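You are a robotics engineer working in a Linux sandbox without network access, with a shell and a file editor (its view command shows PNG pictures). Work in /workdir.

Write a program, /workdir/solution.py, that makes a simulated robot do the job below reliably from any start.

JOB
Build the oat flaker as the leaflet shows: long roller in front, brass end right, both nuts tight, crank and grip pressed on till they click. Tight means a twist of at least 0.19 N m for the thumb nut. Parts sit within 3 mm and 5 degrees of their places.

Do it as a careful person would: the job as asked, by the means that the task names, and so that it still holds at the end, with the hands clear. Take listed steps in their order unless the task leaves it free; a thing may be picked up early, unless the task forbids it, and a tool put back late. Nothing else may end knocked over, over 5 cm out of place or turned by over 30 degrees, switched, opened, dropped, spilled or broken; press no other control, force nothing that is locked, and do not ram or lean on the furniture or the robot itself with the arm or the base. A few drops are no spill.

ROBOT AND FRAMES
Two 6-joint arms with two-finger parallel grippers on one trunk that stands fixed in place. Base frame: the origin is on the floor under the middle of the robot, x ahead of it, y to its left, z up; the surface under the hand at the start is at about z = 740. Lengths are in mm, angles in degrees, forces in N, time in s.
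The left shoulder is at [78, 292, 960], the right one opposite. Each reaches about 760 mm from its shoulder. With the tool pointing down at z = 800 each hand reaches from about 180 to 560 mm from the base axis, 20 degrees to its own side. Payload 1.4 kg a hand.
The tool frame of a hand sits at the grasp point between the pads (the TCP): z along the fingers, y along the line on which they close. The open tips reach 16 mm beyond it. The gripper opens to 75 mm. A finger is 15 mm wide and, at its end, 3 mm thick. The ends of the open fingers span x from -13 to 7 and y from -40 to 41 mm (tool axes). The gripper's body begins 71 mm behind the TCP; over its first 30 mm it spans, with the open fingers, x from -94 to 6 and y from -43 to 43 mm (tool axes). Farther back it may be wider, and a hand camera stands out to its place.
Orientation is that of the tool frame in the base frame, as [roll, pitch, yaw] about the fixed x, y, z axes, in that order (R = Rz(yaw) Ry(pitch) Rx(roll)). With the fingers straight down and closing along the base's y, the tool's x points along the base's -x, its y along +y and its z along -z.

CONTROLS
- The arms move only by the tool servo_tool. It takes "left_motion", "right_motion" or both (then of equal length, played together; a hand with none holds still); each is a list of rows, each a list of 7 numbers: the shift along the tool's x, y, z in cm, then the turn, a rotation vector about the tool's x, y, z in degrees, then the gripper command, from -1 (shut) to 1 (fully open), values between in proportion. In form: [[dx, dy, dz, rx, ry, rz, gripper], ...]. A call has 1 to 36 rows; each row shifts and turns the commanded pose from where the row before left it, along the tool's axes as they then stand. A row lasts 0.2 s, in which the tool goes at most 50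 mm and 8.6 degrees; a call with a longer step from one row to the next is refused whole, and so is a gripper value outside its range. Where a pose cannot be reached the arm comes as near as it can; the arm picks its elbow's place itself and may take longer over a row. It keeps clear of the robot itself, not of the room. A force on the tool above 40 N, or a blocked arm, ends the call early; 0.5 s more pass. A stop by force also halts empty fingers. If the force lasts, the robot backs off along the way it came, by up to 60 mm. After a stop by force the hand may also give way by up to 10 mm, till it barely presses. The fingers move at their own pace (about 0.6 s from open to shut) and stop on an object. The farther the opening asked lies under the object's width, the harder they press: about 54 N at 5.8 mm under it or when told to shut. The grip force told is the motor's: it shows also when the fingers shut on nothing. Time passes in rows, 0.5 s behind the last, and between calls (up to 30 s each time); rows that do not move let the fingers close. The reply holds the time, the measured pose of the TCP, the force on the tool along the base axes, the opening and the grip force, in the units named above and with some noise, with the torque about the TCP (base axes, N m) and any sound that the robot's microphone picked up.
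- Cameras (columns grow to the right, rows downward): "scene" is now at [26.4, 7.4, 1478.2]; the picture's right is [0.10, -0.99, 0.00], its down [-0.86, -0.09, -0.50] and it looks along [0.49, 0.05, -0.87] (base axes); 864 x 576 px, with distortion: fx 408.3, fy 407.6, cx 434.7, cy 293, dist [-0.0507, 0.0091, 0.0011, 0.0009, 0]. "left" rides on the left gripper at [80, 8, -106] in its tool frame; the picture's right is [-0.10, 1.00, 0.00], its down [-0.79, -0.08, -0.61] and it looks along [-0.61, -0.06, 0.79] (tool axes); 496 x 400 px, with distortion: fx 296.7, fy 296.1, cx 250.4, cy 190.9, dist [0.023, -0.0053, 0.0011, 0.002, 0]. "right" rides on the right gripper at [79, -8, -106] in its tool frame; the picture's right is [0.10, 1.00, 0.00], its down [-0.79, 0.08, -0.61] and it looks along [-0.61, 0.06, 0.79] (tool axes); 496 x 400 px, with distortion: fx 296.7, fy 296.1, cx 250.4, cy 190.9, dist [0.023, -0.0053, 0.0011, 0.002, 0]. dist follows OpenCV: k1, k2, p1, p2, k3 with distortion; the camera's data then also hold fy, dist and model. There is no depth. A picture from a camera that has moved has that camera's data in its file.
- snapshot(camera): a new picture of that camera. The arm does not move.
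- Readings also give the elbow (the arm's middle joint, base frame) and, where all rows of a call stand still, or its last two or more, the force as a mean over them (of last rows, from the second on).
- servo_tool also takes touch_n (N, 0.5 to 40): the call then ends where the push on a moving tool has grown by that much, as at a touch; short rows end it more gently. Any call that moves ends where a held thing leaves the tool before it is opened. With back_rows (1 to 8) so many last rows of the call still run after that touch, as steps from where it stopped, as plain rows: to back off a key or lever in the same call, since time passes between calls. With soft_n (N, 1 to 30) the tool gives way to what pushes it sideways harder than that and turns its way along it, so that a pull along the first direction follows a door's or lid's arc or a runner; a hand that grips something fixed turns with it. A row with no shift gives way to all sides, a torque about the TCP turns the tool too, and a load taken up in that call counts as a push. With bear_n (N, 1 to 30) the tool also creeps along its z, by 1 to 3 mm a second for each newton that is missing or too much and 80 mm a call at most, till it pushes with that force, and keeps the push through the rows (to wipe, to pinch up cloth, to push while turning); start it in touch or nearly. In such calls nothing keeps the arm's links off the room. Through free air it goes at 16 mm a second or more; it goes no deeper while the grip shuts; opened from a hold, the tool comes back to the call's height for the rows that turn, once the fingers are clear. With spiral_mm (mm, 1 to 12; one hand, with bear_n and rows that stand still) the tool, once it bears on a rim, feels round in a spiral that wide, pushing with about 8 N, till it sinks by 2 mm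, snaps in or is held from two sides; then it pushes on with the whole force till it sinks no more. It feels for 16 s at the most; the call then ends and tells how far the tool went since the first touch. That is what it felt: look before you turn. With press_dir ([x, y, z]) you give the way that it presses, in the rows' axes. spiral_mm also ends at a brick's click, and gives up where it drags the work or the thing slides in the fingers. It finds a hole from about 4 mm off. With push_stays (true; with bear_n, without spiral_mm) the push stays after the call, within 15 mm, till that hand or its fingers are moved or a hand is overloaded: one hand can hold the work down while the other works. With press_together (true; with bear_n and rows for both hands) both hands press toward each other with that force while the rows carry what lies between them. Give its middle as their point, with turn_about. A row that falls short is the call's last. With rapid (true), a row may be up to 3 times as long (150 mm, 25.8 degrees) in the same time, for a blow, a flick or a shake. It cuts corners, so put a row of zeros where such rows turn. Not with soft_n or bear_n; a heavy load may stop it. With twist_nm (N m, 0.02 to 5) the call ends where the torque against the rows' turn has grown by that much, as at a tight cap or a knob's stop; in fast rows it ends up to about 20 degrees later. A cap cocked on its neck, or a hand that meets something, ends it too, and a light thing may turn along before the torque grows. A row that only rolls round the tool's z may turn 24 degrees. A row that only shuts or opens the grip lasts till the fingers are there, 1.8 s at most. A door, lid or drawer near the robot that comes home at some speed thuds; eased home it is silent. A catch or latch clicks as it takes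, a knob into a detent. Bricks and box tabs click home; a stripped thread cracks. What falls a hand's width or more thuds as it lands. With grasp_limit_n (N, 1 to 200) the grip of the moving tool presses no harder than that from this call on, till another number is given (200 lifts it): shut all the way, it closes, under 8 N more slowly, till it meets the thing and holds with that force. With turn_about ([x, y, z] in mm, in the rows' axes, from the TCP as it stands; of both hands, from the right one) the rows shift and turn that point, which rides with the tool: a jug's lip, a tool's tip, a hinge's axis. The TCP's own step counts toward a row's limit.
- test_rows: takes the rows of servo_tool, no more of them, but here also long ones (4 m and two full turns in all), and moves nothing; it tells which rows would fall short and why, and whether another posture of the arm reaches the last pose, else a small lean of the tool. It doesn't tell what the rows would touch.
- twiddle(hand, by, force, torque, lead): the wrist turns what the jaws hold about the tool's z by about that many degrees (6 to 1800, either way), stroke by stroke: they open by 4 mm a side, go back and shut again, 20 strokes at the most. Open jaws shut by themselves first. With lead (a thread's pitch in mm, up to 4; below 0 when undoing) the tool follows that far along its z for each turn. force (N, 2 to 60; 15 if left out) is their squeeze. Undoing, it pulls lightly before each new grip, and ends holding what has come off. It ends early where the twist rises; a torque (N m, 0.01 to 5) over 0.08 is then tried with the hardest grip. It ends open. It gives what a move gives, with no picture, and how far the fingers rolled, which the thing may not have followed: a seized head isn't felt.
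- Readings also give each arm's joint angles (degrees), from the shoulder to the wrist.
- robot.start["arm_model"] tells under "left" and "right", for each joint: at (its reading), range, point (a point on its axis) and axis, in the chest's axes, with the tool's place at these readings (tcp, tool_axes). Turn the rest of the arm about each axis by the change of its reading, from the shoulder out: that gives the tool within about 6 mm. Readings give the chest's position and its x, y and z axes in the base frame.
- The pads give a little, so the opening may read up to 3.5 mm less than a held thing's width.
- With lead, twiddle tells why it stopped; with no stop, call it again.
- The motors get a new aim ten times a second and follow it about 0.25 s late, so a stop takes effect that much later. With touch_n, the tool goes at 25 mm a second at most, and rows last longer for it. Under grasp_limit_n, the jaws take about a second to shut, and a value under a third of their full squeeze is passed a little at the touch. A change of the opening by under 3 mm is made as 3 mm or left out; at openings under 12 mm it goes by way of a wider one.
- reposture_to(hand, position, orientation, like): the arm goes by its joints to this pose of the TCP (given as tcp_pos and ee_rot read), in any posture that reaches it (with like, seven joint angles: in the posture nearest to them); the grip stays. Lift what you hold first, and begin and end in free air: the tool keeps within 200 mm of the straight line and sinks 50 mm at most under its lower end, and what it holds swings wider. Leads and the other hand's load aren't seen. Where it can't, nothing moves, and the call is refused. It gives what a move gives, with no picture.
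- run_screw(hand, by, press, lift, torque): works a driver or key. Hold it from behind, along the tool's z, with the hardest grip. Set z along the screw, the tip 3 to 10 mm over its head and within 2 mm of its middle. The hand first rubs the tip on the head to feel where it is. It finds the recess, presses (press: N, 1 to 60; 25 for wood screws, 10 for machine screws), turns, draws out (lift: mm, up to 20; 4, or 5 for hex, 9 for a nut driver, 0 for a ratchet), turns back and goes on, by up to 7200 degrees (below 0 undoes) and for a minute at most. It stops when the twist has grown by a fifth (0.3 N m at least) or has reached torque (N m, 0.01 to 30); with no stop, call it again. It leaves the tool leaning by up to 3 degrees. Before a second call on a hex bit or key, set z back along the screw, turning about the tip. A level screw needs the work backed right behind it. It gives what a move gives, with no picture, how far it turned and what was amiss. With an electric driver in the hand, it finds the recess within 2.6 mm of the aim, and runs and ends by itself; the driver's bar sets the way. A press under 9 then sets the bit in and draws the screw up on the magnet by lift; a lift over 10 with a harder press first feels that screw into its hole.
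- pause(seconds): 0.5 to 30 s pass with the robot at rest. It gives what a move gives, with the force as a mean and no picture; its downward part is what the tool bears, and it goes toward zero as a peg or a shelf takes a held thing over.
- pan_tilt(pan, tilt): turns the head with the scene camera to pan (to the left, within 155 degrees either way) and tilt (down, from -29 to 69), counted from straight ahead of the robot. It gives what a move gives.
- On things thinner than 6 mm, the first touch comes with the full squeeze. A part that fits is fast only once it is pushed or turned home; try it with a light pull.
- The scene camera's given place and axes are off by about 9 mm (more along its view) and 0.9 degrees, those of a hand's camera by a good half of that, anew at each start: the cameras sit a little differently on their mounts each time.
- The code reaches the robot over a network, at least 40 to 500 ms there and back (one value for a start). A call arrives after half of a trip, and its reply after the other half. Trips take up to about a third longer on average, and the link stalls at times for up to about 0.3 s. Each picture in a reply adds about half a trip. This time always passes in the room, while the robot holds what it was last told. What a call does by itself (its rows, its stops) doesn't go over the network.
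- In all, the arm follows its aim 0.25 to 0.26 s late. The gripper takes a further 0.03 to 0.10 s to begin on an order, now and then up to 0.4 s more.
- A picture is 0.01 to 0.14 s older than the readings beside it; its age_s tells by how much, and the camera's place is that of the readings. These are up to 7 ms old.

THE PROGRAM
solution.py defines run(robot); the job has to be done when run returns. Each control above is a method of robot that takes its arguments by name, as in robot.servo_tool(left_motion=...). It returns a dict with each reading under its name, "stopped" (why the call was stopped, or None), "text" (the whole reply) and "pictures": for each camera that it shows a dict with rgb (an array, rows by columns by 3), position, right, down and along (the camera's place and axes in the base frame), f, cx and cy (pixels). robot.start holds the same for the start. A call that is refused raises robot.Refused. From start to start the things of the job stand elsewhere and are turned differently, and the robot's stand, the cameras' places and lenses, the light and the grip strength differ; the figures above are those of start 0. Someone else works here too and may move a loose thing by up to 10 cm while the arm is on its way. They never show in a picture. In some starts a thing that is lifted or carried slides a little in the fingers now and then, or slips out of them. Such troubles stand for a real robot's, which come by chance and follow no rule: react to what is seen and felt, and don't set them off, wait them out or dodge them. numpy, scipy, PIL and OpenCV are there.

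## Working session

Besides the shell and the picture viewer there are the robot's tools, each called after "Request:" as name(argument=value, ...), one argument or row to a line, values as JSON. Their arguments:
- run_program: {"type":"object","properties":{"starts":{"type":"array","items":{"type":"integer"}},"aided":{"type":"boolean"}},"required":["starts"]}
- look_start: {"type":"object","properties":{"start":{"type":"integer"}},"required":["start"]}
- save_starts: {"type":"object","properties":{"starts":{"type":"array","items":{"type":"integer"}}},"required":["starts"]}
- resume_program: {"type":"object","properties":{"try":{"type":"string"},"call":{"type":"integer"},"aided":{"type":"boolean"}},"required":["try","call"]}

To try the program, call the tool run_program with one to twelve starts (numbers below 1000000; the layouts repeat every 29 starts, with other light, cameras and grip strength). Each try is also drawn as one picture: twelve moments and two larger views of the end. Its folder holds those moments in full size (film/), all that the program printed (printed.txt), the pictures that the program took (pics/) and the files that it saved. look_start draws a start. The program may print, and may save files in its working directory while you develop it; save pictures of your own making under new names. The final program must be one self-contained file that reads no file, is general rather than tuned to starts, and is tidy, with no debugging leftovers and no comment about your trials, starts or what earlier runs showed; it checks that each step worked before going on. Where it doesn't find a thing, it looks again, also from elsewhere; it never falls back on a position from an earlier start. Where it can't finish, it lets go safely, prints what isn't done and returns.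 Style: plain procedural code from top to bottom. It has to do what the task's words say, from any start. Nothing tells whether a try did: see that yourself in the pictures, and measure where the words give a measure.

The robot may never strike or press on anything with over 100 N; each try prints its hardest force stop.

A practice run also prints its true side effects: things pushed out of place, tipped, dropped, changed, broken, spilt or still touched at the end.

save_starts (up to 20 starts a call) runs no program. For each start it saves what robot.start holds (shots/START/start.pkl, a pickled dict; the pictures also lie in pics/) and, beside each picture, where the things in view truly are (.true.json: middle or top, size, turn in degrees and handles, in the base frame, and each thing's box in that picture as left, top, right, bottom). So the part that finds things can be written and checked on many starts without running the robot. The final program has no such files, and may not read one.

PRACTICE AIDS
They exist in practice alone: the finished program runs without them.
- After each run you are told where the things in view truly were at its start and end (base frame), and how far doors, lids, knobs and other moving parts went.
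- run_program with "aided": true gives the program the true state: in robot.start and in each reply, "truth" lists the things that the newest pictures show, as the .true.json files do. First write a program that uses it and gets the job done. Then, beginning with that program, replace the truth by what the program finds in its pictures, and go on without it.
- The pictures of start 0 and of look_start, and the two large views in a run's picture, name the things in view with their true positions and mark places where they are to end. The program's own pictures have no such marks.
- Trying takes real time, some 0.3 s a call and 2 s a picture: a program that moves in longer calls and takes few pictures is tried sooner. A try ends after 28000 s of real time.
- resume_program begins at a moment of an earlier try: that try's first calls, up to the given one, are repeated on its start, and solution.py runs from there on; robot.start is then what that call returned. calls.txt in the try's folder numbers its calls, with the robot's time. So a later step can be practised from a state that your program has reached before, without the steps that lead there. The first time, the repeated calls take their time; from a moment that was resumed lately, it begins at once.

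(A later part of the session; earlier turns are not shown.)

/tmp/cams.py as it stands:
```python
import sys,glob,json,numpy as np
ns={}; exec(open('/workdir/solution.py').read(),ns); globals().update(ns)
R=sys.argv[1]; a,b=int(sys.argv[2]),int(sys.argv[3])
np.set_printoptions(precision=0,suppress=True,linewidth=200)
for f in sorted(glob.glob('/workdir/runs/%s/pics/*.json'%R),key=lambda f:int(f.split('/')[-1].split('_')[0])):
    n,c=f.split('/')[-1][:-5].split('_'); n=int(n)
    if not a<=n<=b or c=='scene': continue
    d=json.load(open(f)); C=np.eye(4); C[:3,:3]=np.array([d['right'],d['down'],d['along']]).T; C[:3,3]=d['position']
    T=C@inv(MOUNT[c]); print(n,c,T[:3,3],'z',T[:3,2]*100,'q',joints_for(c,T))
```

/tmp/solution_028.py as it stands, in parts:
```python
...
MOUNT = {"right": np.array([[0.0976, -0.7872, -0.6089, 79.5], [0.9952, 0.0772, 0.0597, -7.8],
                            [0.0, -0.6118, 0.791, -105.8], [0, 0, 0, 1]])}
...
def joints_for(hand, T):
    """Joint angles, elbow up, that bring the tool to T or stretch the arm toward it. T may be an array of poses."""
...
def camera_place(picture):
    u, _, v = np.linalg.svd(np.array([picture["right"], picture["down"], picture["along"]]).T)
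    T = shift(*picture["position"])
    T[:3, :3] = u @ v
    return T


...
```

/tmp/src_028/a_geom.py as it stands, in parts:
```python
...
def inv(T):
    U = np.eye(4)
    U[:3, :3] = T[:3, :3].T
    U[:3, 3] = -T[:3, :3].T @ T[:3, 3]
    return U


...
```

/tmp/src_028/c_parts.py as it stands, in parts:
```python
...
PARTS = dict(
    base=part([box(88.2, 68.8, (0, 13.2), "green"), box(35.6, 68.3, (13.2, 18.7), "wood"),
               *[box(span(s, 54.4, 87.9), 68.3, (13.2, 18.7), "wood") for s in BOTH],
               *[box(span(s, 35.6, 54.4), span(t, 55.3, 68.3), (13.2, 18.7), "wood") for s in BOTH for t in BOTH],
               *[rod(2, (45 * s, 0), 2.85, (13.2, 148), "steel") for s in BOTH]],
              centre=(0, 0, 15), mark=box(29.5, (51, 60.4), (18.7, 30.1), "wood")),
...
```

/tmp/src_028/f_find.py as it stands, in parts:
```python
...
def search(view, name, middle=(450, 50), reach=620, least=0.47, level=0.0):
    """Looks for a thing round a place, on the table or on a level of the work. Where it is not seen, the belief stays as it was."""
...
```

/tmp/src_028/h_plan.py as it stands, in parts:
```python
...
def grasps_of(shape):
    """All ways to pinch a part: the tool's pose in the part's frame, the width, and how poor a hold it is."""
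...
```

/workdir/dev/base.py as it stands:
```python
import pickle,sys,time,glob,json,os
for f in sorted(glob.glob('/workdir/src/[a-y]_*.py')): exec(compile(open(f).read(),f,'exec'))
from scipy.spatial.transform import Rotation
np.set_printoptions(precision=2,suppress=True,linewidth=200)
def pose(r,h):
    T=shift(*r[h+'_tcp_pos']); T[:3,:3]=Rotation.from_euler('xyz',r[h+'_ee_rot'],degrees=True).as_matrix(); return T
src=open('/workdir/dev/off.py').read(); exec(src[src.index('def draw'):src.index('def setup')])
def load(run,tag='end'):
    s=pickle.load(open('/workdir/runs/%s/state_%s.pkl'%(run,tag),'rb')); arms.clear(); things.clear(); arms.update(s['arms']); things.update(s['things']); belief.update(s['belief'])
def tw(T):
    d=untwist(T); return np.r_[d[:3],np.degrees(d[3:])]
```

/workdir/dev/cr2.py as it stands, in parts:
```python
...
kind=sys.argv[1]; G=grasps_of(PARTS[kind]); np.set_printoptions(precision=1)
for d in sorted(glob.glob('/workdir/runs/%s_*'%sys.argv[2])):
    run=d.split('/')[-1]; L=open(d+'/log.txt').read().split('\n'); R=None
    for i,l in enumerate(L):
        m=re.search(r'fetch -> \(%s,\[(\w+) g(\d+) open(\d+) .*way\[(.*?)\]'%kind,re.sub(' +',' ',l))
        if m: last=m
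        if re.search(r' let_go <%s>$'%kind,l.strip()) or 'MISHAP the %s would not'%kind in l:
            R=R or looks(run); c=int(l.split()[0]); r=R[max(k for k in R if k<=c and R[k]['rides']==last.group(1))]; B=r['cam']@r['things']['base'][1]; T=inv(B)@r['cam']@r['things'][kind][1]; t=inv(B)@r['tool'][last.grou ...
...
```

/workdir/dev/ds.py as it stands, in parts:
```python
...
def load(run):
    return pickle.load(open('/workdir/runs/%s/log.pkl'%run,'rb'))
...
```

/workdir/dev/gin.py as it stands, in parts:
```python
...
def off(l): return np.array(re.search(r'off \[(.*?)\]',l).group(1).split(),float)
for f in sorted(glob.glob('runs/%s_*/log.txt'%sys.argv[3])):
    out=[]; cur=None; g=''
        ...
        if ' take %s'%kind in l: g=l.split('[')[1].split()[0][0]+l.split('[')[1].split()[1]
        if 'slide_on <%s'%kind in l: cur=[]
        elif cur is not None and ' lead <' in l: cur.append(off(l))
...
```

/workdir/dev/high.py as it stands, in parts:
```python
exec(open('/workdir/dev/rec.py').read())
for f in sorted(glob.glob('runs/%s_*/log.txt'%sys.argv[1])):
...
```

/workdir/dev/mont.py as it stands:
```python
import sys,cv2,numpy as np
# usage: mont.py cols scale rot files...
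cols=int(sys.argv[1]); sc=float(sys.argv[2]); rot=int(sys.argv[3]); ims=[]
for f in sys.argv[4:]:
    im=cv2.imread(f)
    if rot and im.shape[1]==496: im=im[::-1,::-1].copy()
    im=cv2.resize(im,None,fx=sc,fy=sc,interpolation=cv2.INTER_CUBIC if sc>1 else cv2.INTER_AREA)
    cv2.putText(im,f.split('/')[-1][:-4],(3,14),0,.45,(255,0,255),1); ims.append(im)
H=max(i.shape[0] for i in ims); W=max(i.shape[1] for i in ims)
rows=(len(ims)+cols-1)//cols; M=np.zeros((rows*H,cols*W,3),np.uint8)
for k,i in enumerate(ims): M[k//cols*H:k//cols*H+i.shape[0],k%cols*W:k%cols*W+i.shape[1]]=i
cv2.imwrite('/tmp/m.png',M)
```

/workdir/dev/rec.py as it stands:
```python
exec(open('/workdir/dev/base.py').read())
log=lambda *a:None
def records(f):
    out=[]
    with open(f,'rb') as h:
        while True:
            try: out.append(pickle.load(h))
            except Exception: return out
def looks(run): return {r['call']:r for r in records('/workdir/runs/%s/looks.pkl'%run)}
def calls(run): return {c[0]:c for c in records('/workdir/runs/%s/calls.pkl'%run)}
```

```bash
cd /workdir && python3 /tmp/cams.py 028_start221 900 935; python3 /tmp/cams.py 028_start210 955 995; python3 /tmp/cams.py 028_start208 903 990; a=runs/028_start208/pics; b=runs/027_start176/pics; python3 dev/mont.py 4 0.8 1 $a/885_right.png $a/887_right.png $a/892_right.png $a/896_right.png $b/799_right.png $b/801_right.png $b/805_right.png $b/809_right.png
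```

```text
905 right [ 591. -294.  800.] z [  7. -55. -83.] q [ 7. 70. 24. 86. 34. 99.]
907 right [ 583. -340.  817.] z [ 10.  21. -97.] q [ -4.  61.  35.  79. -12. -91.]
909 right [ 587. -339.  787.] z [  7.  22. -97.] q [ -4.  67.  29.  80. -13. -91.]
914 right [ 590. -333.  792.] z [  8.  21. -98.] q [ -3.  67.  29.  80. -12. -90.]
916 right [396. -66. 857.] z [ 31.   4. -95.] q [35. 27. 85. 51.  8. 36.]
919 right [395. -46. 857.] z [ 31.   5. -95.] q [37. 30. 81. 53.  9. 38.]
923 right [395. -35. 858.] z [ 31.   8. -95.] q [37. 30. 81. 52.  7. 39.]
927 right [ 374. -112.  902.] z [   8.    4. -100.] q [ 35.  25.  77.  73.   0. -35.]
929 right [ 333. -119.  930.] z [   7.    4. -100.] q [ 35.  18.  80.  77.   0. -10.]
931 right [ 402. -113.  905.] z [   8.    4. -100.] q [ 34.  27.  74.  74.   0. -61.]
935 right [ 299. -133.  837.] z [ 32.  22. -92.] q [ 35.   3. 123.  32.   0.   1.]
955 right [ 393. -397.  830.] z [   9.   -3. -100.] q [-11.  26.  94.  55.   1. -45.]
957 right [ 320. -403.  892.] z [   9.   -4. -100.] q [-20.   9. 100.  65.   0.  -8.]
959 right [ 373. -276.  811.] z [   6.    1. -100.] q [ 5. 26. 99. 52. -0. -9.]
962 right [ 372. -274.  787.] z [   5.    0. -100.] q [  6.  29. 100.  47.   0.  -9.]
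967 right [ 367. -278.  782.] z [   4.   -0. -100.] q [  6.  30. 101.  47.   0.  -9.]
969 right [384. -63. 860.] z [  9.   7. -99.] q [33. 34. 73. 66. -1. 32.]
972 right [378. -42. 854.] z [  8.   7. -99.] q [35. 37. 70. 67. -1. 35.]
974 right [379. -42. 853.] z [  8.   8. -99.] q [35. 37. 71. 66. -1. 35.]
976 right [380. -42. 856.] z [  8.   8. -99.] q [35. 37. 70. 67. -1. 35.]
978 right [380. -43. 857.] z [  8.   8. -99.] q [35. 37. 70. 67. -1. 35.]
982 right [381. -29. 856.] z [  7.   9. -99.] q [36. 38. 68. 67. -2. 36.]
986 right [ 358. -104.  907.] z [  9.   7. -99.] q [ 38.  22.  81.  71.   0. -38.]
988 right [ 313. -115.  932.] z [  8.   6. -99.] q [ 38.  14.  86.  75.   0. -14.]
990 right [ 381. -103.  906.] z [  9.   6. -99.] q [ 38.  23.  80.  71.   0. -64.]
995 right [ 332. -169.  841.] z [ 24.  30. -92.] q [ 25.   5. 120.  35. -10. -38.]
905 right [ 287. -164.  795.] z [ 17.  27. -95.] q [ 31.   8. 129.  26.  -8. -34.]
908 left [ 324. -122.  806.] z [ 21. -19. -96.] q [-58.  53.  54.  58.  -4. -14.]
910 left [ 328. -128.  783.] z [ 20. -19. -96.] q [-58.  57.  51.  57.  -4. -14.]
915 left [ 333. -132.  786.] z [ 21. -19. -96.] q [-58.  58.  48.  58.  -4. -14.]
917 left [331. 191. 787.] z [ -8. -24. -97.] q [-22.  18. 116.  44.  14.  98.]
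923 left [337. 202. 799.] z [ -8. -22. -97.] q [-20.  17. 115.  48.  14. 100.]
926 right [323. 175. 854.] z [ 28.  45. -85.] q [62. 46. 59. 44.  2. -2.]
929 right [327. 190. 787.] z [ 28.  44. -85.] q [62. 55. 57. 37.  2. -2.]
935 right [332. 196. 793.] z [ 28.  45. -85.] q [62. 56. 54. 38.  2. -2.]
937 right [ 356. -101.  847.] z [ 42.  85. -32.] q [  8.  38. 139. -56. -51. 100.]
940 right [357. -86. 844.] z [ 43.  84. -33.] q [ 11.  39. 139. -59. -47. 102.]
942 right [355. -86. 843.] z [ 43.  84. -34.] q [ 11.  39. 139. -59. -47. 102.]
944 right [356. -83. 844.] z [ 43.  84. -34.] q [ 12.  38. 139. -58. -47. 101.]
949 right [357. -68. 845.] z [ 43.  84. -34.] q [ 15.  39. 138. -59. -44. 104.]
953 right [ 362. -134.  903.] z [   4.    1. -100.] q [ 34.  23.  81.  74.   1. -41.]
956 left [356.  66. 928.] z [ 16. -47. -87.] q [-32.  12.  91.  53.  18.  10.]
959 left [356.  60. 909.] z [ 14. -46. -88.] q [-32.  15.  92.  51.  19.  11.]
964 right [ 361. -112.  840.] z [ 23.  94. -27.] q [  4.  38. 127. -32. -67.  66.]
967 right [364. -97. 837.] z [ 23.  93. -27.] q [  6.  40. 126. -37. -64.  71.]
982 right [ 360. -112.  834.] z [ 23.  94. -27.] q [  4.  40. 126. -32. -67.  67.]
985 right [ 366. -135.  902.] z [   5.    1. -100.] q [ 34.  23.  81.  74.   1. -41.]
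990 right [ 439. -246.  835.] z [   4.   -1. -100.] q [ 9. 38. 73. 67.  1. -5.]
```

View /tmp/m.png

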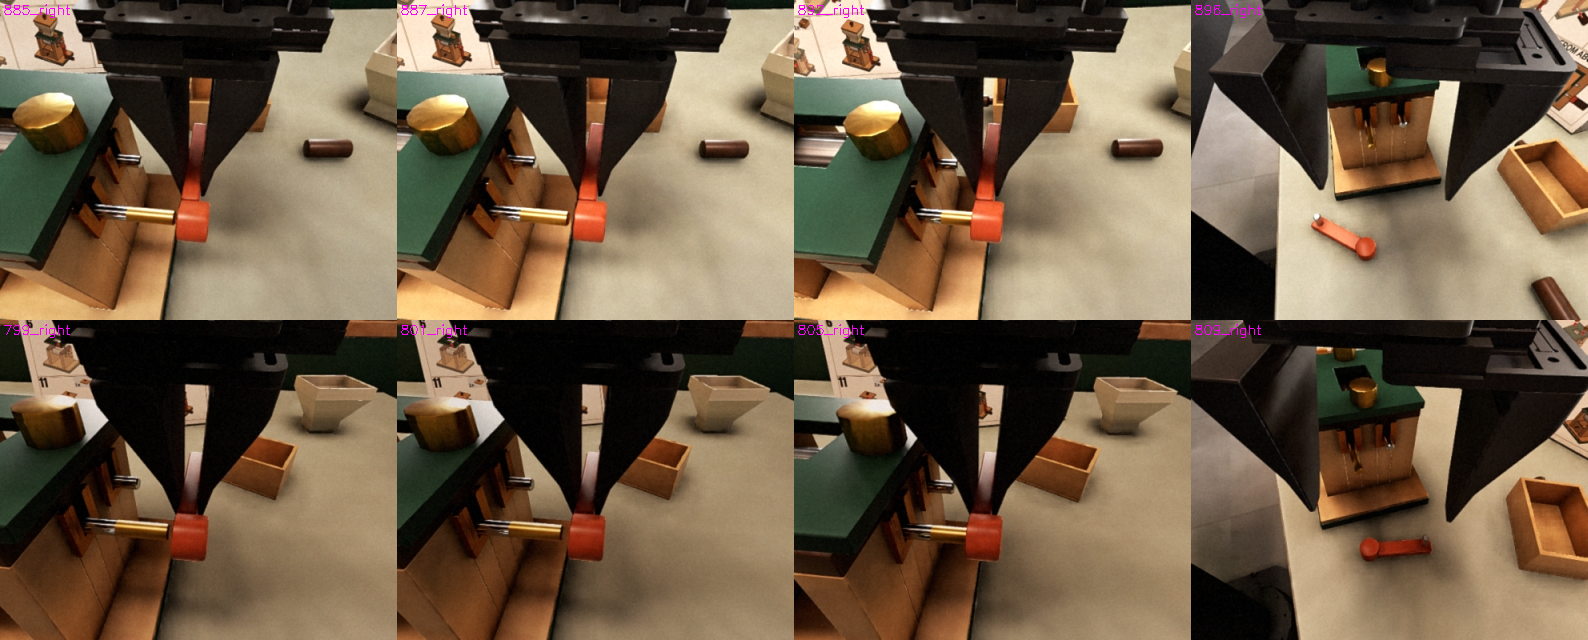

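```bash
cd /workdir && export OMP_NUM_THREADS=1 OPENBLAS_NUM_THREADS=1 && ls runs | cut -c1-3 | uniq -c | tr '\n' ' '; cat > dev/cr3.py <<'E'
exec(open('/workdir/dev/rec.py').read())
import re
kind='crank'; G=grasps_of(PARTS[kind]); np.set_printoptions(precision=1,suppress=True,linewidth=250); rows=[]
for d in sorted(glob.glob('/workdir/runs/02[1-6]_*')):
    if not os.path.exists(d+'/looks.pkl'): continue
    run=d.split('/')[-1]; L=open(d+'/log.txt').read().split('\n'); R=None
    for i,l in enumerate(L):
        m=re.search(r'fetch -> \(%s,\[(\w+) g(\d+) open(\d+) .*way\[(.*?)\]'%kind,re.sub(' +',' ',l))
        if m: last=m
        if re.search(r' let_go <%s>$'%kind,l.strip()):
            R=R or looks(run); c=int(l.split()[0]); r=R[max(k for k in R if k<=c and R[k]['rides']==last.group(1))]; B=r['cam']@r['things']['base'][1]; T=inv(B)@r['cam']@r['things'][kind][1]; t=inv(B)@r['tool'][last.group(1)]
            nxt=[x for x in L[i:i+40] if 'MISHAP' in x or 'SWING' in x][:1]
            so=[x for x in L[:i] if 'slide_on' in x and '->' in x]
            s=re.search(r'SWING \[(.*?)\]',nxt[0]) if nxt else None
            rows.append((round(np.degrees(np.arctan2(T[2,1],T[2,2]))/15),run[:3]+'_'+run[9:],'open',last.group(3),'ang %.0f x %.1f'%(np.degrees(np.arctan2(T[2,1],T[2,2])),T[0,3]),'in',(inv(T)@t)[:3,3].round(),'z',t[:3,2],'->',s.group(1) if s else 'FELL',so and so[-1][so[-1].index('rot'):]))
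for r in sorted(rows,key=lambda r:r[:2]): print(*r[1:])
E
python3 dev/cr3.py
```

```text
      1 003       1 004       1 005       3 006       1 007       3 008       2 009       1 010       2 011       1 012      12 013       1 014       1 015       1 016       1 017       1 018       1 019       8 020      12 021      12 022      12 023      12 024      12 025      12 026      12 027      12 028 023_85 open 38 ang 0 x 102.0 in [18.  0.  6.] z [-0.9  0.  -0.5] ->  86.7 -18.9 100.6  -0.2   0.8  -0.5 rot [-0.4  0.   0.3] F [ 2.  0. -1.] 
022_32 open 38 ang 15 x 102.2 in [20.  0.  9.] z [-0.9  0.1 -0.4] -> FELL rot [ 0.1 -0.1 -0.2] F [-2.  1.  0.] 
022_32 open 38 ang 30 x 100.0 in [ 3.  0. -1.] z [-0.   0.5 -0.9] -> FELL rot [-0.  -0.1 -0.4] F [ 4. -7. -2.] 
023_61 open 38 ang 45 x 99.9 in [20. -0.  7.] z [-0.9  0.4 -0.4] ->  86.4 -18.5 100.5  -1.3   1.1   0.5 rot [-0.3  0.1 -0.1] F [-1. -0. -1.] 
025_121 open 38 ang 45 x 100.8 in [18. -0.  7.] z [-0.9  0.4 -0.4] ->  85.7 -17.7 100.1  -1.6   0.8  -0.1 rot [-0.2 -0.   0.1] F [-0. -2. -1.] 
026_165 open 38 ang 45 x 86.6 in [20. -0.  7.] z [-0.9  0.4 -0.4] ->  86.9 -18.3 100.1  -1.1   1.1   0.6 rot [-0.1 -0.2 -0. ] F [-1. -1.  0.] 
022_32 open 38 ang 60 x 101.9 in [17. -0.  8.] z [-0.7  0.6 -0.3] -> FELL rot [ 0.2 -0.1  0.1] F [ 0. -0. -1.] 
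022_32 open 38 ang 60 x 102.6 in [19. -0.  6.] z [-0.9  0.4 -0.2] -> FELL rot [-0.3  0.1 -0.1] F [-1.  0.  2.] 
023_61 open 30 ang 60 x 104.4 in [ 20.   0. -30.] z [-1.   0.2 -0.1] -> FELL rot [-0.3  0.1 -0.3] F [ 1. -0.  1.] 
023_82 open 30 ang 60 x 85.8 in [ 18.  -0. -27.] z [-0.9  0.4 -0.2] ->  86.5 -18.4  99.   -2.6   0.5  -1.2 rot [0.3 0.2 0.2] F [ 0. -1. -1.] 
025_143 open 30 ang 60 x 102.2 in [ 19.   0. -26.] z [-0.9  0.4 -0.3] ->  90.5 -18.3 100.3  -2.8   1.6   0.1 rot [ 0.1  0.1 -0.1] F [ 1. -1.  0.] 
026_172 open 38 ang 60 x 86.1 in [20. -0.  5.] z [-0.9  0.4 -0.3] ->  86.2 -18.5 100.   -2.    1.1   0.7 rot [-0.2  0.1  0.3] F [ 1. -0. -1.] 
021_14 open 26 ang 90 x 103.8 in [  5.  10. -20.] z [ 0.   0.5 -0.9] ->  88.7 -18.9 100.   -0.    0.1  -0.1 rot [ 0.1  0.2 -0.2] F [-2.  1. -1.] 
021_15 open 20 ang 90 x 98.7 in [  5.  13. -20.] z [ 0.   0.3 -1. ] ->  85.6 -18.2 100.1   2.3   0.9   0.3 rot [-0.1 -0.  -0.3] F [ 1.  2. -0.] 
021_18 open 26 ang 90 x 100.3 in [  5.  11. -19.] z [ 0.   0.2 -1. ] ->  86.  -17.9  99.5   3.5   0.9  -0.  rot [0.2 1.4 0. ] F [-0.  0. -0.] 
021_19 open 26 ang 90 x 101.4 in [  5.  11. -22.] z [-0.   0.3 -1. ] -> FELL rot [ 0.  -0.1  0.1] F [-0. -2. -1.] 
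021_19 open 26 ang 90 x 86.4 in [  5.  13. -18.] z [ 0.   0.5 -0.9] ->  86.1 -18.1  99.8   1.    0.5  -0.1 rot [-0.2 -0.4 -0.2] F [-3. -4. -1.] 
021_24 open 20 ang 90 x 101.8 in [  5.  13. -21.] z [-0.   0.3 -1. ] ->  85.5 -18.2  99.1   1.3   0.6  -0.6 rot [0.  1.2 0.2] F [-6. -6. -2.] 
021_25 open 20 ang 90 x 89.7 in [  5.   9. -17.] z [-0.   0.5 -0.9] ->  88.8 -17.4  99.6   0.2  -0.6  -0.1 rot [ 0.3 -0.1  0.1] F [-2.  2. -2.] 
021_26 open 26 ang 90 x 100.3 in [  5.  12. -36.] z [-0.   0.3 -1. ] ->  87.2 -18.5  99.6   0.9   1.2   0.9 rot [ 0.3  1.5 -0.1] F [-0. -0. -1.] 
021_28 open 26 ang 90 x 98.1 in [  5.  11. -22.] z [-0.   0.3 -1. ] ->  84.6 -17.7  99.1   3.1   1.2   0.5 rot [-0.3 -0.2 -0. ] F [3. 1. 0.] 
022_32 open 26 ang 90 x 102.0 in [  5.  12. -22.] z [-0.   0.3 -1. ] -> FELL rot [0.1 0.2 0.1] F [-5. -4. -2.] 
022_32 open 26 ang 90 x 99.5 in [  5.  12. -21.] z [-0.   0.3 -1. ] -> FELL rot [-0.   0.2 -0.1] F [ 0. -1.  0.] 
022_33 open 26 ang 90 x 87.8 in [  5.  11. -21.] z [ 0.   0.3 -1. ] ->  87.4 -19.1 100.1  -4.    0.7   0.3 rot [ 0.  -0.3 -0. ] F [1. 0. 1.] 
022_34 open 26 ang 90 x 102.3 in [  5.  13. -20.] z [ 0.  0. -1.] ->  87.5 -18.6 100.3  -0.1   0.1  -0.1 rot [-0.1 -0.2 -0.1] F [3. 2. 0.] 
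022_36 open 26 ang 90 x 102.8 in [  5.  13. -21.] z [ 0.   0.3 -1. ] ->  89.5 -18.9 100.8   2.7   0.3  -1.  rot [-0.  -0.4 -0.2] F [2. 1. 0.] 
022_37 open 26 ang 90 x 101.1 in [  5.  12. -21.] z [ 0.   0.3 -1. ] ->  87.9 -19.1 100.5  -4.1   1.3   0.1 rot [-0.1 -0.6 -0.1] F [-2. -3. -2.] 
022_42 open 26 ang 90 x 101.3 in [  5.  12. -23.] z [ 0.   0.3 -1. ] ->  86.2 -17.9  99.5  -0.4   1.    0.8 rot [-0.1 -0.2 -0.2] F [3. 1. 0.] 
022_45 open 26 ang 90 x 86.4 in [  5.  12. -23.] z [ 0.   0.3 -1. ] ->  85.9 -18.   99.6  -3.7   1.1   0.2 rot [-0.3 -0.6 -0.1] F [-1. -1. -1.] 
022_46 open 26 ang 90 x 99.2 in [  5.  11. -21.] z [-0.   0.3 -1. ] ->  85.8 -18.5  99.8   0.8   0.9   0.6 rot [-0.5 -1.   0.2] F [-2. -3. -1.] 
022_47 open 26 ang 90 x 99.9 in [  5.  13. -20.] z [-0.   0.3 -1. ] ->  85.6 -18.5  99.9   1.6   1.    0.4 rot [ 0.3 -0.1  0.1] F [ 1. -0. -1.] 
022_57 open 26 ang 90 x 101.2 in [  5.  12. -21.] z [ 0.   0.3 -1. ] ->  86.3 -18.7 100.   -4.    1.2  -0.6 rot [-0.1 -0.5  0.2] F [-7. -7. -2.] 
022_60 open 20 ang 90 x 98.4 in [  5.  12. -22.] z [-0.   0.3 -1. ] ->  85.1 -18.2  99.7   2.5   0.9  -0.9 rot [ 0.3 -0.5  0.2] F [-4. -4. -1.] 
023_61 open 26 ang 90 x 103.0 in [  5.  12. -22.] z [ 0.   0.3 -1. ] -> FELL rot [ 0.1  2.1 -0.1] F [ 2.  0. -2.] 
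023_62 open 20 ang 90 x 86.9 in [  5.  13. -21.] z [ 0.   0.3 -1. ] ->  86.2 -17.2 100.   -4.2   1.    1.3 rot [ 0.3 -0.6 -0. ] F [4. 1. 0.] 
023_65 open 26 ang 90 x 99.3 in [  5.  13. -20.] z [-0.   0.3 -1. ] ->  85.6 -17.2  98.7  -3.2   2.3  -0.  rot [0.1 1.3 0.2] F [-5. -4. -1.] 
023_66 open 26 ang 90 x 86.3 in [  5.  12. -23.] z [ 0.   0.3 -1. ] ->  86.8 -19.2 100.7   1.    0.5  -0.2 rot [-0.2 -0.8  0. ] F [ 2.  0. -0.] 
023_68 open 26 ang 90 x 100.8 in [  5.  13. -19.] z [ 0.   0.5 -0.9] ->  85.7 -18.   99.9   1.6   0.8  -0.  rot [-0.1 -0.4  0. ] F [-0.  0. -0.] 
023_69 open 26 ang 90 x 98.0 in [  5.  11. -20.] z [-0.   0.3 -1. ] ->  86.4 -17.9  99.1  -4.1   0.7  -0.3 rot [-0.5  1.  -0.1] F [-6. -5. -2.] 
023_72 open 26 ang 90 x 102.7 in [  5.  10. -19.] z [-0.   0.5 -0.9] ->  86.3 -18.6 100.2  -3.9   0.4   0.8 rot [ 0.1 -0.3 -0.1] F [ 0.  2. -0.] 
023_73 open 26 ang 90 x 96.4 in [  5.  13. -21.] z [-0.   0.3 -1. ] ->  85.5 -18.   99.3   0.3   2.5   0.3 rot [0.3 1.4 0. ] F [-4. -5. -2.] 
023_74 open 26 ang 90 x 101.2 in [  5.  11. -22.] z [ 0.   0.3 -1. ] ->  88.3 -18.7 100.   -0.7   1.    0.1 rot [-0.1 -0.6 -0.1] F [-2. -1. -1.] 
023_77 open 26 ang 90 x 99.4 in [  5.  12. -23.] z [ 0.   0.3 -1. ] ->  85.9 -18.9 100.4  -2.3   0.8  -1.  rot [-0.5 -0.3 -0.2] F [-2. -3. -2.] 
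023_82 open 20 ang 90 x 100.5 in [  5.  14. -37.] z [-0.   0.5 -0.9] -> FELL rot [0.4 1.5 0.1] F [-1.  1. -1.] 
024_107 open 26 ang 90 x 100.7 in [  5.  13. -22.] z [ 0.   0.3 -1. ] ->  87.2 -18.5 100.2   2.    0.4   0.1 rot [-0.2 -0.7 -0.1] F [-1. -2. -2.] 
024_108 open 26 ang 90 x 86.7 in [  5.  12. -21.] z [ 0.   0.3 -1. ] ->  86.4 -18.8 100.3   1.6   0.8  -0.5 rot [-0.2 -0.4  0. ] F [2. 2. 0.] 
024_109 open 26 ang 90 x 100.1 in [  5.  12. -23.] z [-0.   0.3 -1. ] ->  85.9 -18.1  99.5   1.8   0.9  -0.4 rot [ 0.1 -0.2  0.1] F [ 1.  1. -1.] 
024_110 open 20 ang 90 x 87.1 in [  5.  12. -21.] z [ 0.   0.3 -1. ] ->  87.4 -19.  100.4   3.    0.6  -0.2 rot [-0.2 -0.6  0.2] F [-1. -1. -1.] 
024_112 open 26 ang 90 x 102.4 in [  5.  12. -19.] z [ 0.   0.5 -0.9] ->  85.4 -18.6 100.1  -3.6  -0.1   0.7 rot [ 0.3 -0.3  0.1] F [-1.  2. -0.] 
024_113 open 26 ang 90 x 100.3 in [  5.  12. -20.] z [ 0.   0.3 -1. ] ->  86.4 -18.9 100.    0.8   1.    0.5 rot [ 0.1 -0.7 -0. ] F [-1. -1. -0.] 
024_87 open 26 ang 90 x 100.3 in [  5.  11. -21.] z [ 0.   0.3 -1. ] ->  85.9 -17.9  99.9  -2.6  -0.9   0.3 rot [-0.5  1.4 -0.1] F [ 1. -1.  0.] 
024_88 open 26 ang 90 x 100.2 in [  5.  11. -19.] z [-0.   0.5 -0.9] ->  86.  -16.9  98.6  -0.4   0.6   0.1 rot [-0.1  0.7  0.2] F [ 2.  2. -1.] 
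024_93 open 26 ang 90 x 102.9 in [  5.  13. -24.] z [ 0.  0. -1.] ->  86.8 -18.2 100.   -4.4   0.8  -0.2 rot [ 0.1 -0.1  0.1] F [-0.  0.  0.] 
024_96 open 26 ang 90 x 102.4 in [  5.  12. -23.] z [-0.   0.3 -1. ] ->  88.  -18.4 100.3  -0.3   0.2  -0.1 rot [-0.5 -0.4  0.2] F [-1. -0. -1.] 
024_98 open 26 ang 90 x 99.2 in [  5.  12. -20.] z [-0.   0.3 -1. ] ->  85.6 -17.9  99.5  -3.7   0.8  -0.5 rot [-0.1 -0.1 -0. ] F [1. 1. 0.] 
024_99 open 26 ang 90 x 87.2 in [  5.  12. -22.] z [ 0.   0.3 -1. ] ->  86.7 -18.6  99.8  -4.2   1.    0.7 rot [-0.2 -1.   0.2] F [-4. -2.  0.] 
025_118 open 26 ang 90 x 98.6 in [  5.  14. -20.] z [-0.   0.2 -1. ] ->  85.  -17.9  98.9  -4.    2.4   0.5 rot [-0.3  1.   0.2] F [1. 0. 1.] 
025_121 open 26 ang 90 x 88.0 in [  5.  13. -41.] z [ 0.  0. -1.] -> FELL rot [-0.2 -0.6  0.4] F [-5. -4. -2.] 
025_123 open 26 ang 90 x 100.6 in [  5.  13. -24.] z [-0.  0. -1.] ->  87.4 -18.6 100.   -3.3   0.3  -0.2 rot [-0.3 -0.5 -0.3] F [-3. -2. -2.] 
025_129 open 26 ang 90 x 86.2 in [  5.  12. -21.] z [ 0.   0.3 -1. ] ->  86.3 -18.8  99.9   1.5   0.9  -0.2 rot [-0.1 -0.4  0.1] F [2. 2. 1.] 
025_131 open 26 ang 90 x 102.1 in [  5.  11. -21.] z [ 0.   0.3 -1. ] ->  89.  -18.9 100.6   1.9   0.8   0.5 rot [-0.2 -0.1 -0.2] F [5. 5. 1.] 
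025_134 open 26 ang 90 x 88.0 in [  5.  14. -20.] z [ 0.   0.2 -1. ] ->  88.  -18.1 100.   -3.3   0.8  -0.3 rot [-0.3 -0.3  0.2] F [ 1.  1. -1.] 
025_138 open 26 ang 90 x 98.6 in [  5.  12. -21.] z [-0.   0.2 -1. ] ->  86.4 -18.   99.    0.6   0.6  -0.3 rot [-0.4  1.3 -0. ] F [ 4.  4. -2.] 
025_139 open 26 ang 90 x 99.7 in [  5.  12. -21.] z [-0.   0.3 -1. ] ->  86.2 -18.1 100.   -4.6   0.7   1.3 rot [0.4 1.5 0. ] F [-6. -3. -1.] 
025_144 open 26 ang 90 x 102.3 in [  5.  12. -22.] z [ 0.   0.3 -1. ] ->  86.2 -19.1 100.6   2.7   0.8  -0.1 rot [ 0.4  1.  -0. ] F [ 2.  3. -1.] 
026_145 open 26 ang 90 x 86.4 in [  5.  12. -19.] z [-0.   0.5 -0.9] ->  85.3 -17.9  99.7  -3.6  -0.6   0.2 rot [-0.2 -0.1 -0.2] F [-0.  1. -1.] 
026_148 open 26 ang 91 x 87.3 in [  5.  12. -20.] z [-0.   0.3 -1. ] ->  86.  -18.   99.8  -0.7   0.7  -0.2 rot [0.7 2.  0.3] F [ 5.  4. -1.] 
026_150 open 26 ang 90 x 86.2 in [  5.  13. -21.] z [ 0.   0.2 -1. ] ->  85.5 -18.3  99.4   0.3   0.8  -0.1 rot [-0.5 -0.4  0.3] F [ 0. -1. -1.] 
026_152 open 26 ang 90 x 86.9 in [  5.  12. -23.] z [-0.  0. -1.] ->  85.7 -18.   98.8  -4.2   0.8   1.  rot [ 0.5  1.5 -0.2] F [-5. -4. -1.] 
026_153 open 26 ang 90 x 87.0 in [  5.  13. -21.] z [ 0.   0.3 -1. ] ->  87.5 -18.3  99.9  -3.3   0.8  -1.1 rot [-0.2 -0.3 -0.2] F [5. 5. 0.] 
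026_155 open 26 ang 90 x 90.0 in [  5.   9. -19.] z [ 0.   0.5 -0.9] ->  90.2 -18.9 100.2  -3.7   0.7   0.3 rot [-0.5 -0.3 -0.3] F [-0. -0. -1.] 
026_156 open 26 ang 90 x 87.5 in [  5.  11. -19.] z [-0.   0.5 -0.9] ->  86.2 -17.8  99.5   1.2   1.1   0.7 rot [0.6 1.3 0.6] F [-0. -1. -1.] 
026_157 open 26 ang 90 x 86.8 in [  5.  11. -22.] z [-0.   0.3 -1. ] ->  85.6 -18.1  98.8  -3.2   0.8  -0.7 rot [0.3 1.2 0.4] F [-1. -2. -1.] 
026_162 open 26 ang 90 x 87.3 in [  5.  13. -25.] z [-0.  0. -1.] ->  87.3 -18.9 100.5   2.4   0.8   1.3 rot [ 0.5  2.2 -0.3] F [6. 3. 0.] 
026_165 open 26 ang 90 x 89.7 in [  5.  13. -20.] z [ 0.   0.3 -1. ] -> FELL rot [-0.4 -0.6 -0.3] F [-2. -3. -2.] 
026_168 open 26 ang 90 x 87.0 in [  5.  14. -21.] z [-0.   0.3 -1. ] ->  87.  -17.7  99.8   0.8   0.2  -0.2 rot [-0.1  1.   0. ] F [1. 1. 1.] 
```

```bash
cd /workdir && export OMP_NUM_THREADS=1 OPENBLAS_NUM_THREADS=1 && cat > dev/cr4.py <<'E'
import sys,glob,json,numpy as np,cv2
ns={}; exec(open('/tmp/solution_028.py').read(),ns); globals().update(ns)
tiles=[]
for d in sorted(sum([glob.glob('/workdir/runs/%s_*'%r) for r in sys.argv[1:]],[])):
    P=[]
    for f in sorted(glob.glob(d+'/pics/*.json'),key=lambda f:int(f.split('/')[-1].split('_')[0])):
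        n,c=f.split('/')[-1][:-5].split('_'); n=int(n)
        if n<600: continue
        j=json.load(open(f)); C=np.eye(4); C[:3,:3]=np.array([j['right'],j['down'],j['along']]).T; C[:3,3]=j['position']
        P.append((n,c,C@inv(MOUNT[c]) if c!='scene' else None,f[:-4]+'png'))
    for k in range(1,len(P)-2):
        n,c,T,f=P[k]; n2,c2,U,_=P[k+1]
        if c==c2=='right' and 846<T[2,3]<863 and T[2,2]<-0.8 and 893<U[2,3]<912 and abs(joints_for(c,U)[5]+38)<6 and n2-n<6:
            fell=P[k+2][1]=='right' and P[k+2][2][2,3]>920
            im=cv2.imread(f)[::-1,::-1]; b,g,r=im.astype(float).transpose(2,0,1)
            red=((r>150)&(g<0.56*r)&(b<0.45*r)&(g-b<0.22*r)).astype(np.uint8); red[:200]=0; red[:,:200]=0; red[:,300:]=0
            dt=cv2.distanceTransform(red,2,3); y,x=np.unravel_index(dt.argmax(),dt.shape)
            t=cv2.resize(cv2.getRectSubPix(np.ascontiguousarray(im),(130,70),(float(x-35),float(y))),None,fx=3,fy=3,interpolation=cv2.INTER_CUBIC)
            cv2.putText(t,'%s %d %s'%(d[-12:],n,'FELL' if fell else ''),(3,14),0,.5,(255,0,255),2 if fell else 1); tiles.append(t)
while len(tiles)%4: tiles.append(0*tiles[0])
cv2.imwrite('/tmp/m.png',np.vstack([np.hstack(tiles[k:k+4]) for k in range(0,len(tiles),4)]))
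E
python3 dev/cr4.py 027 028
```

```text
(no output)
```

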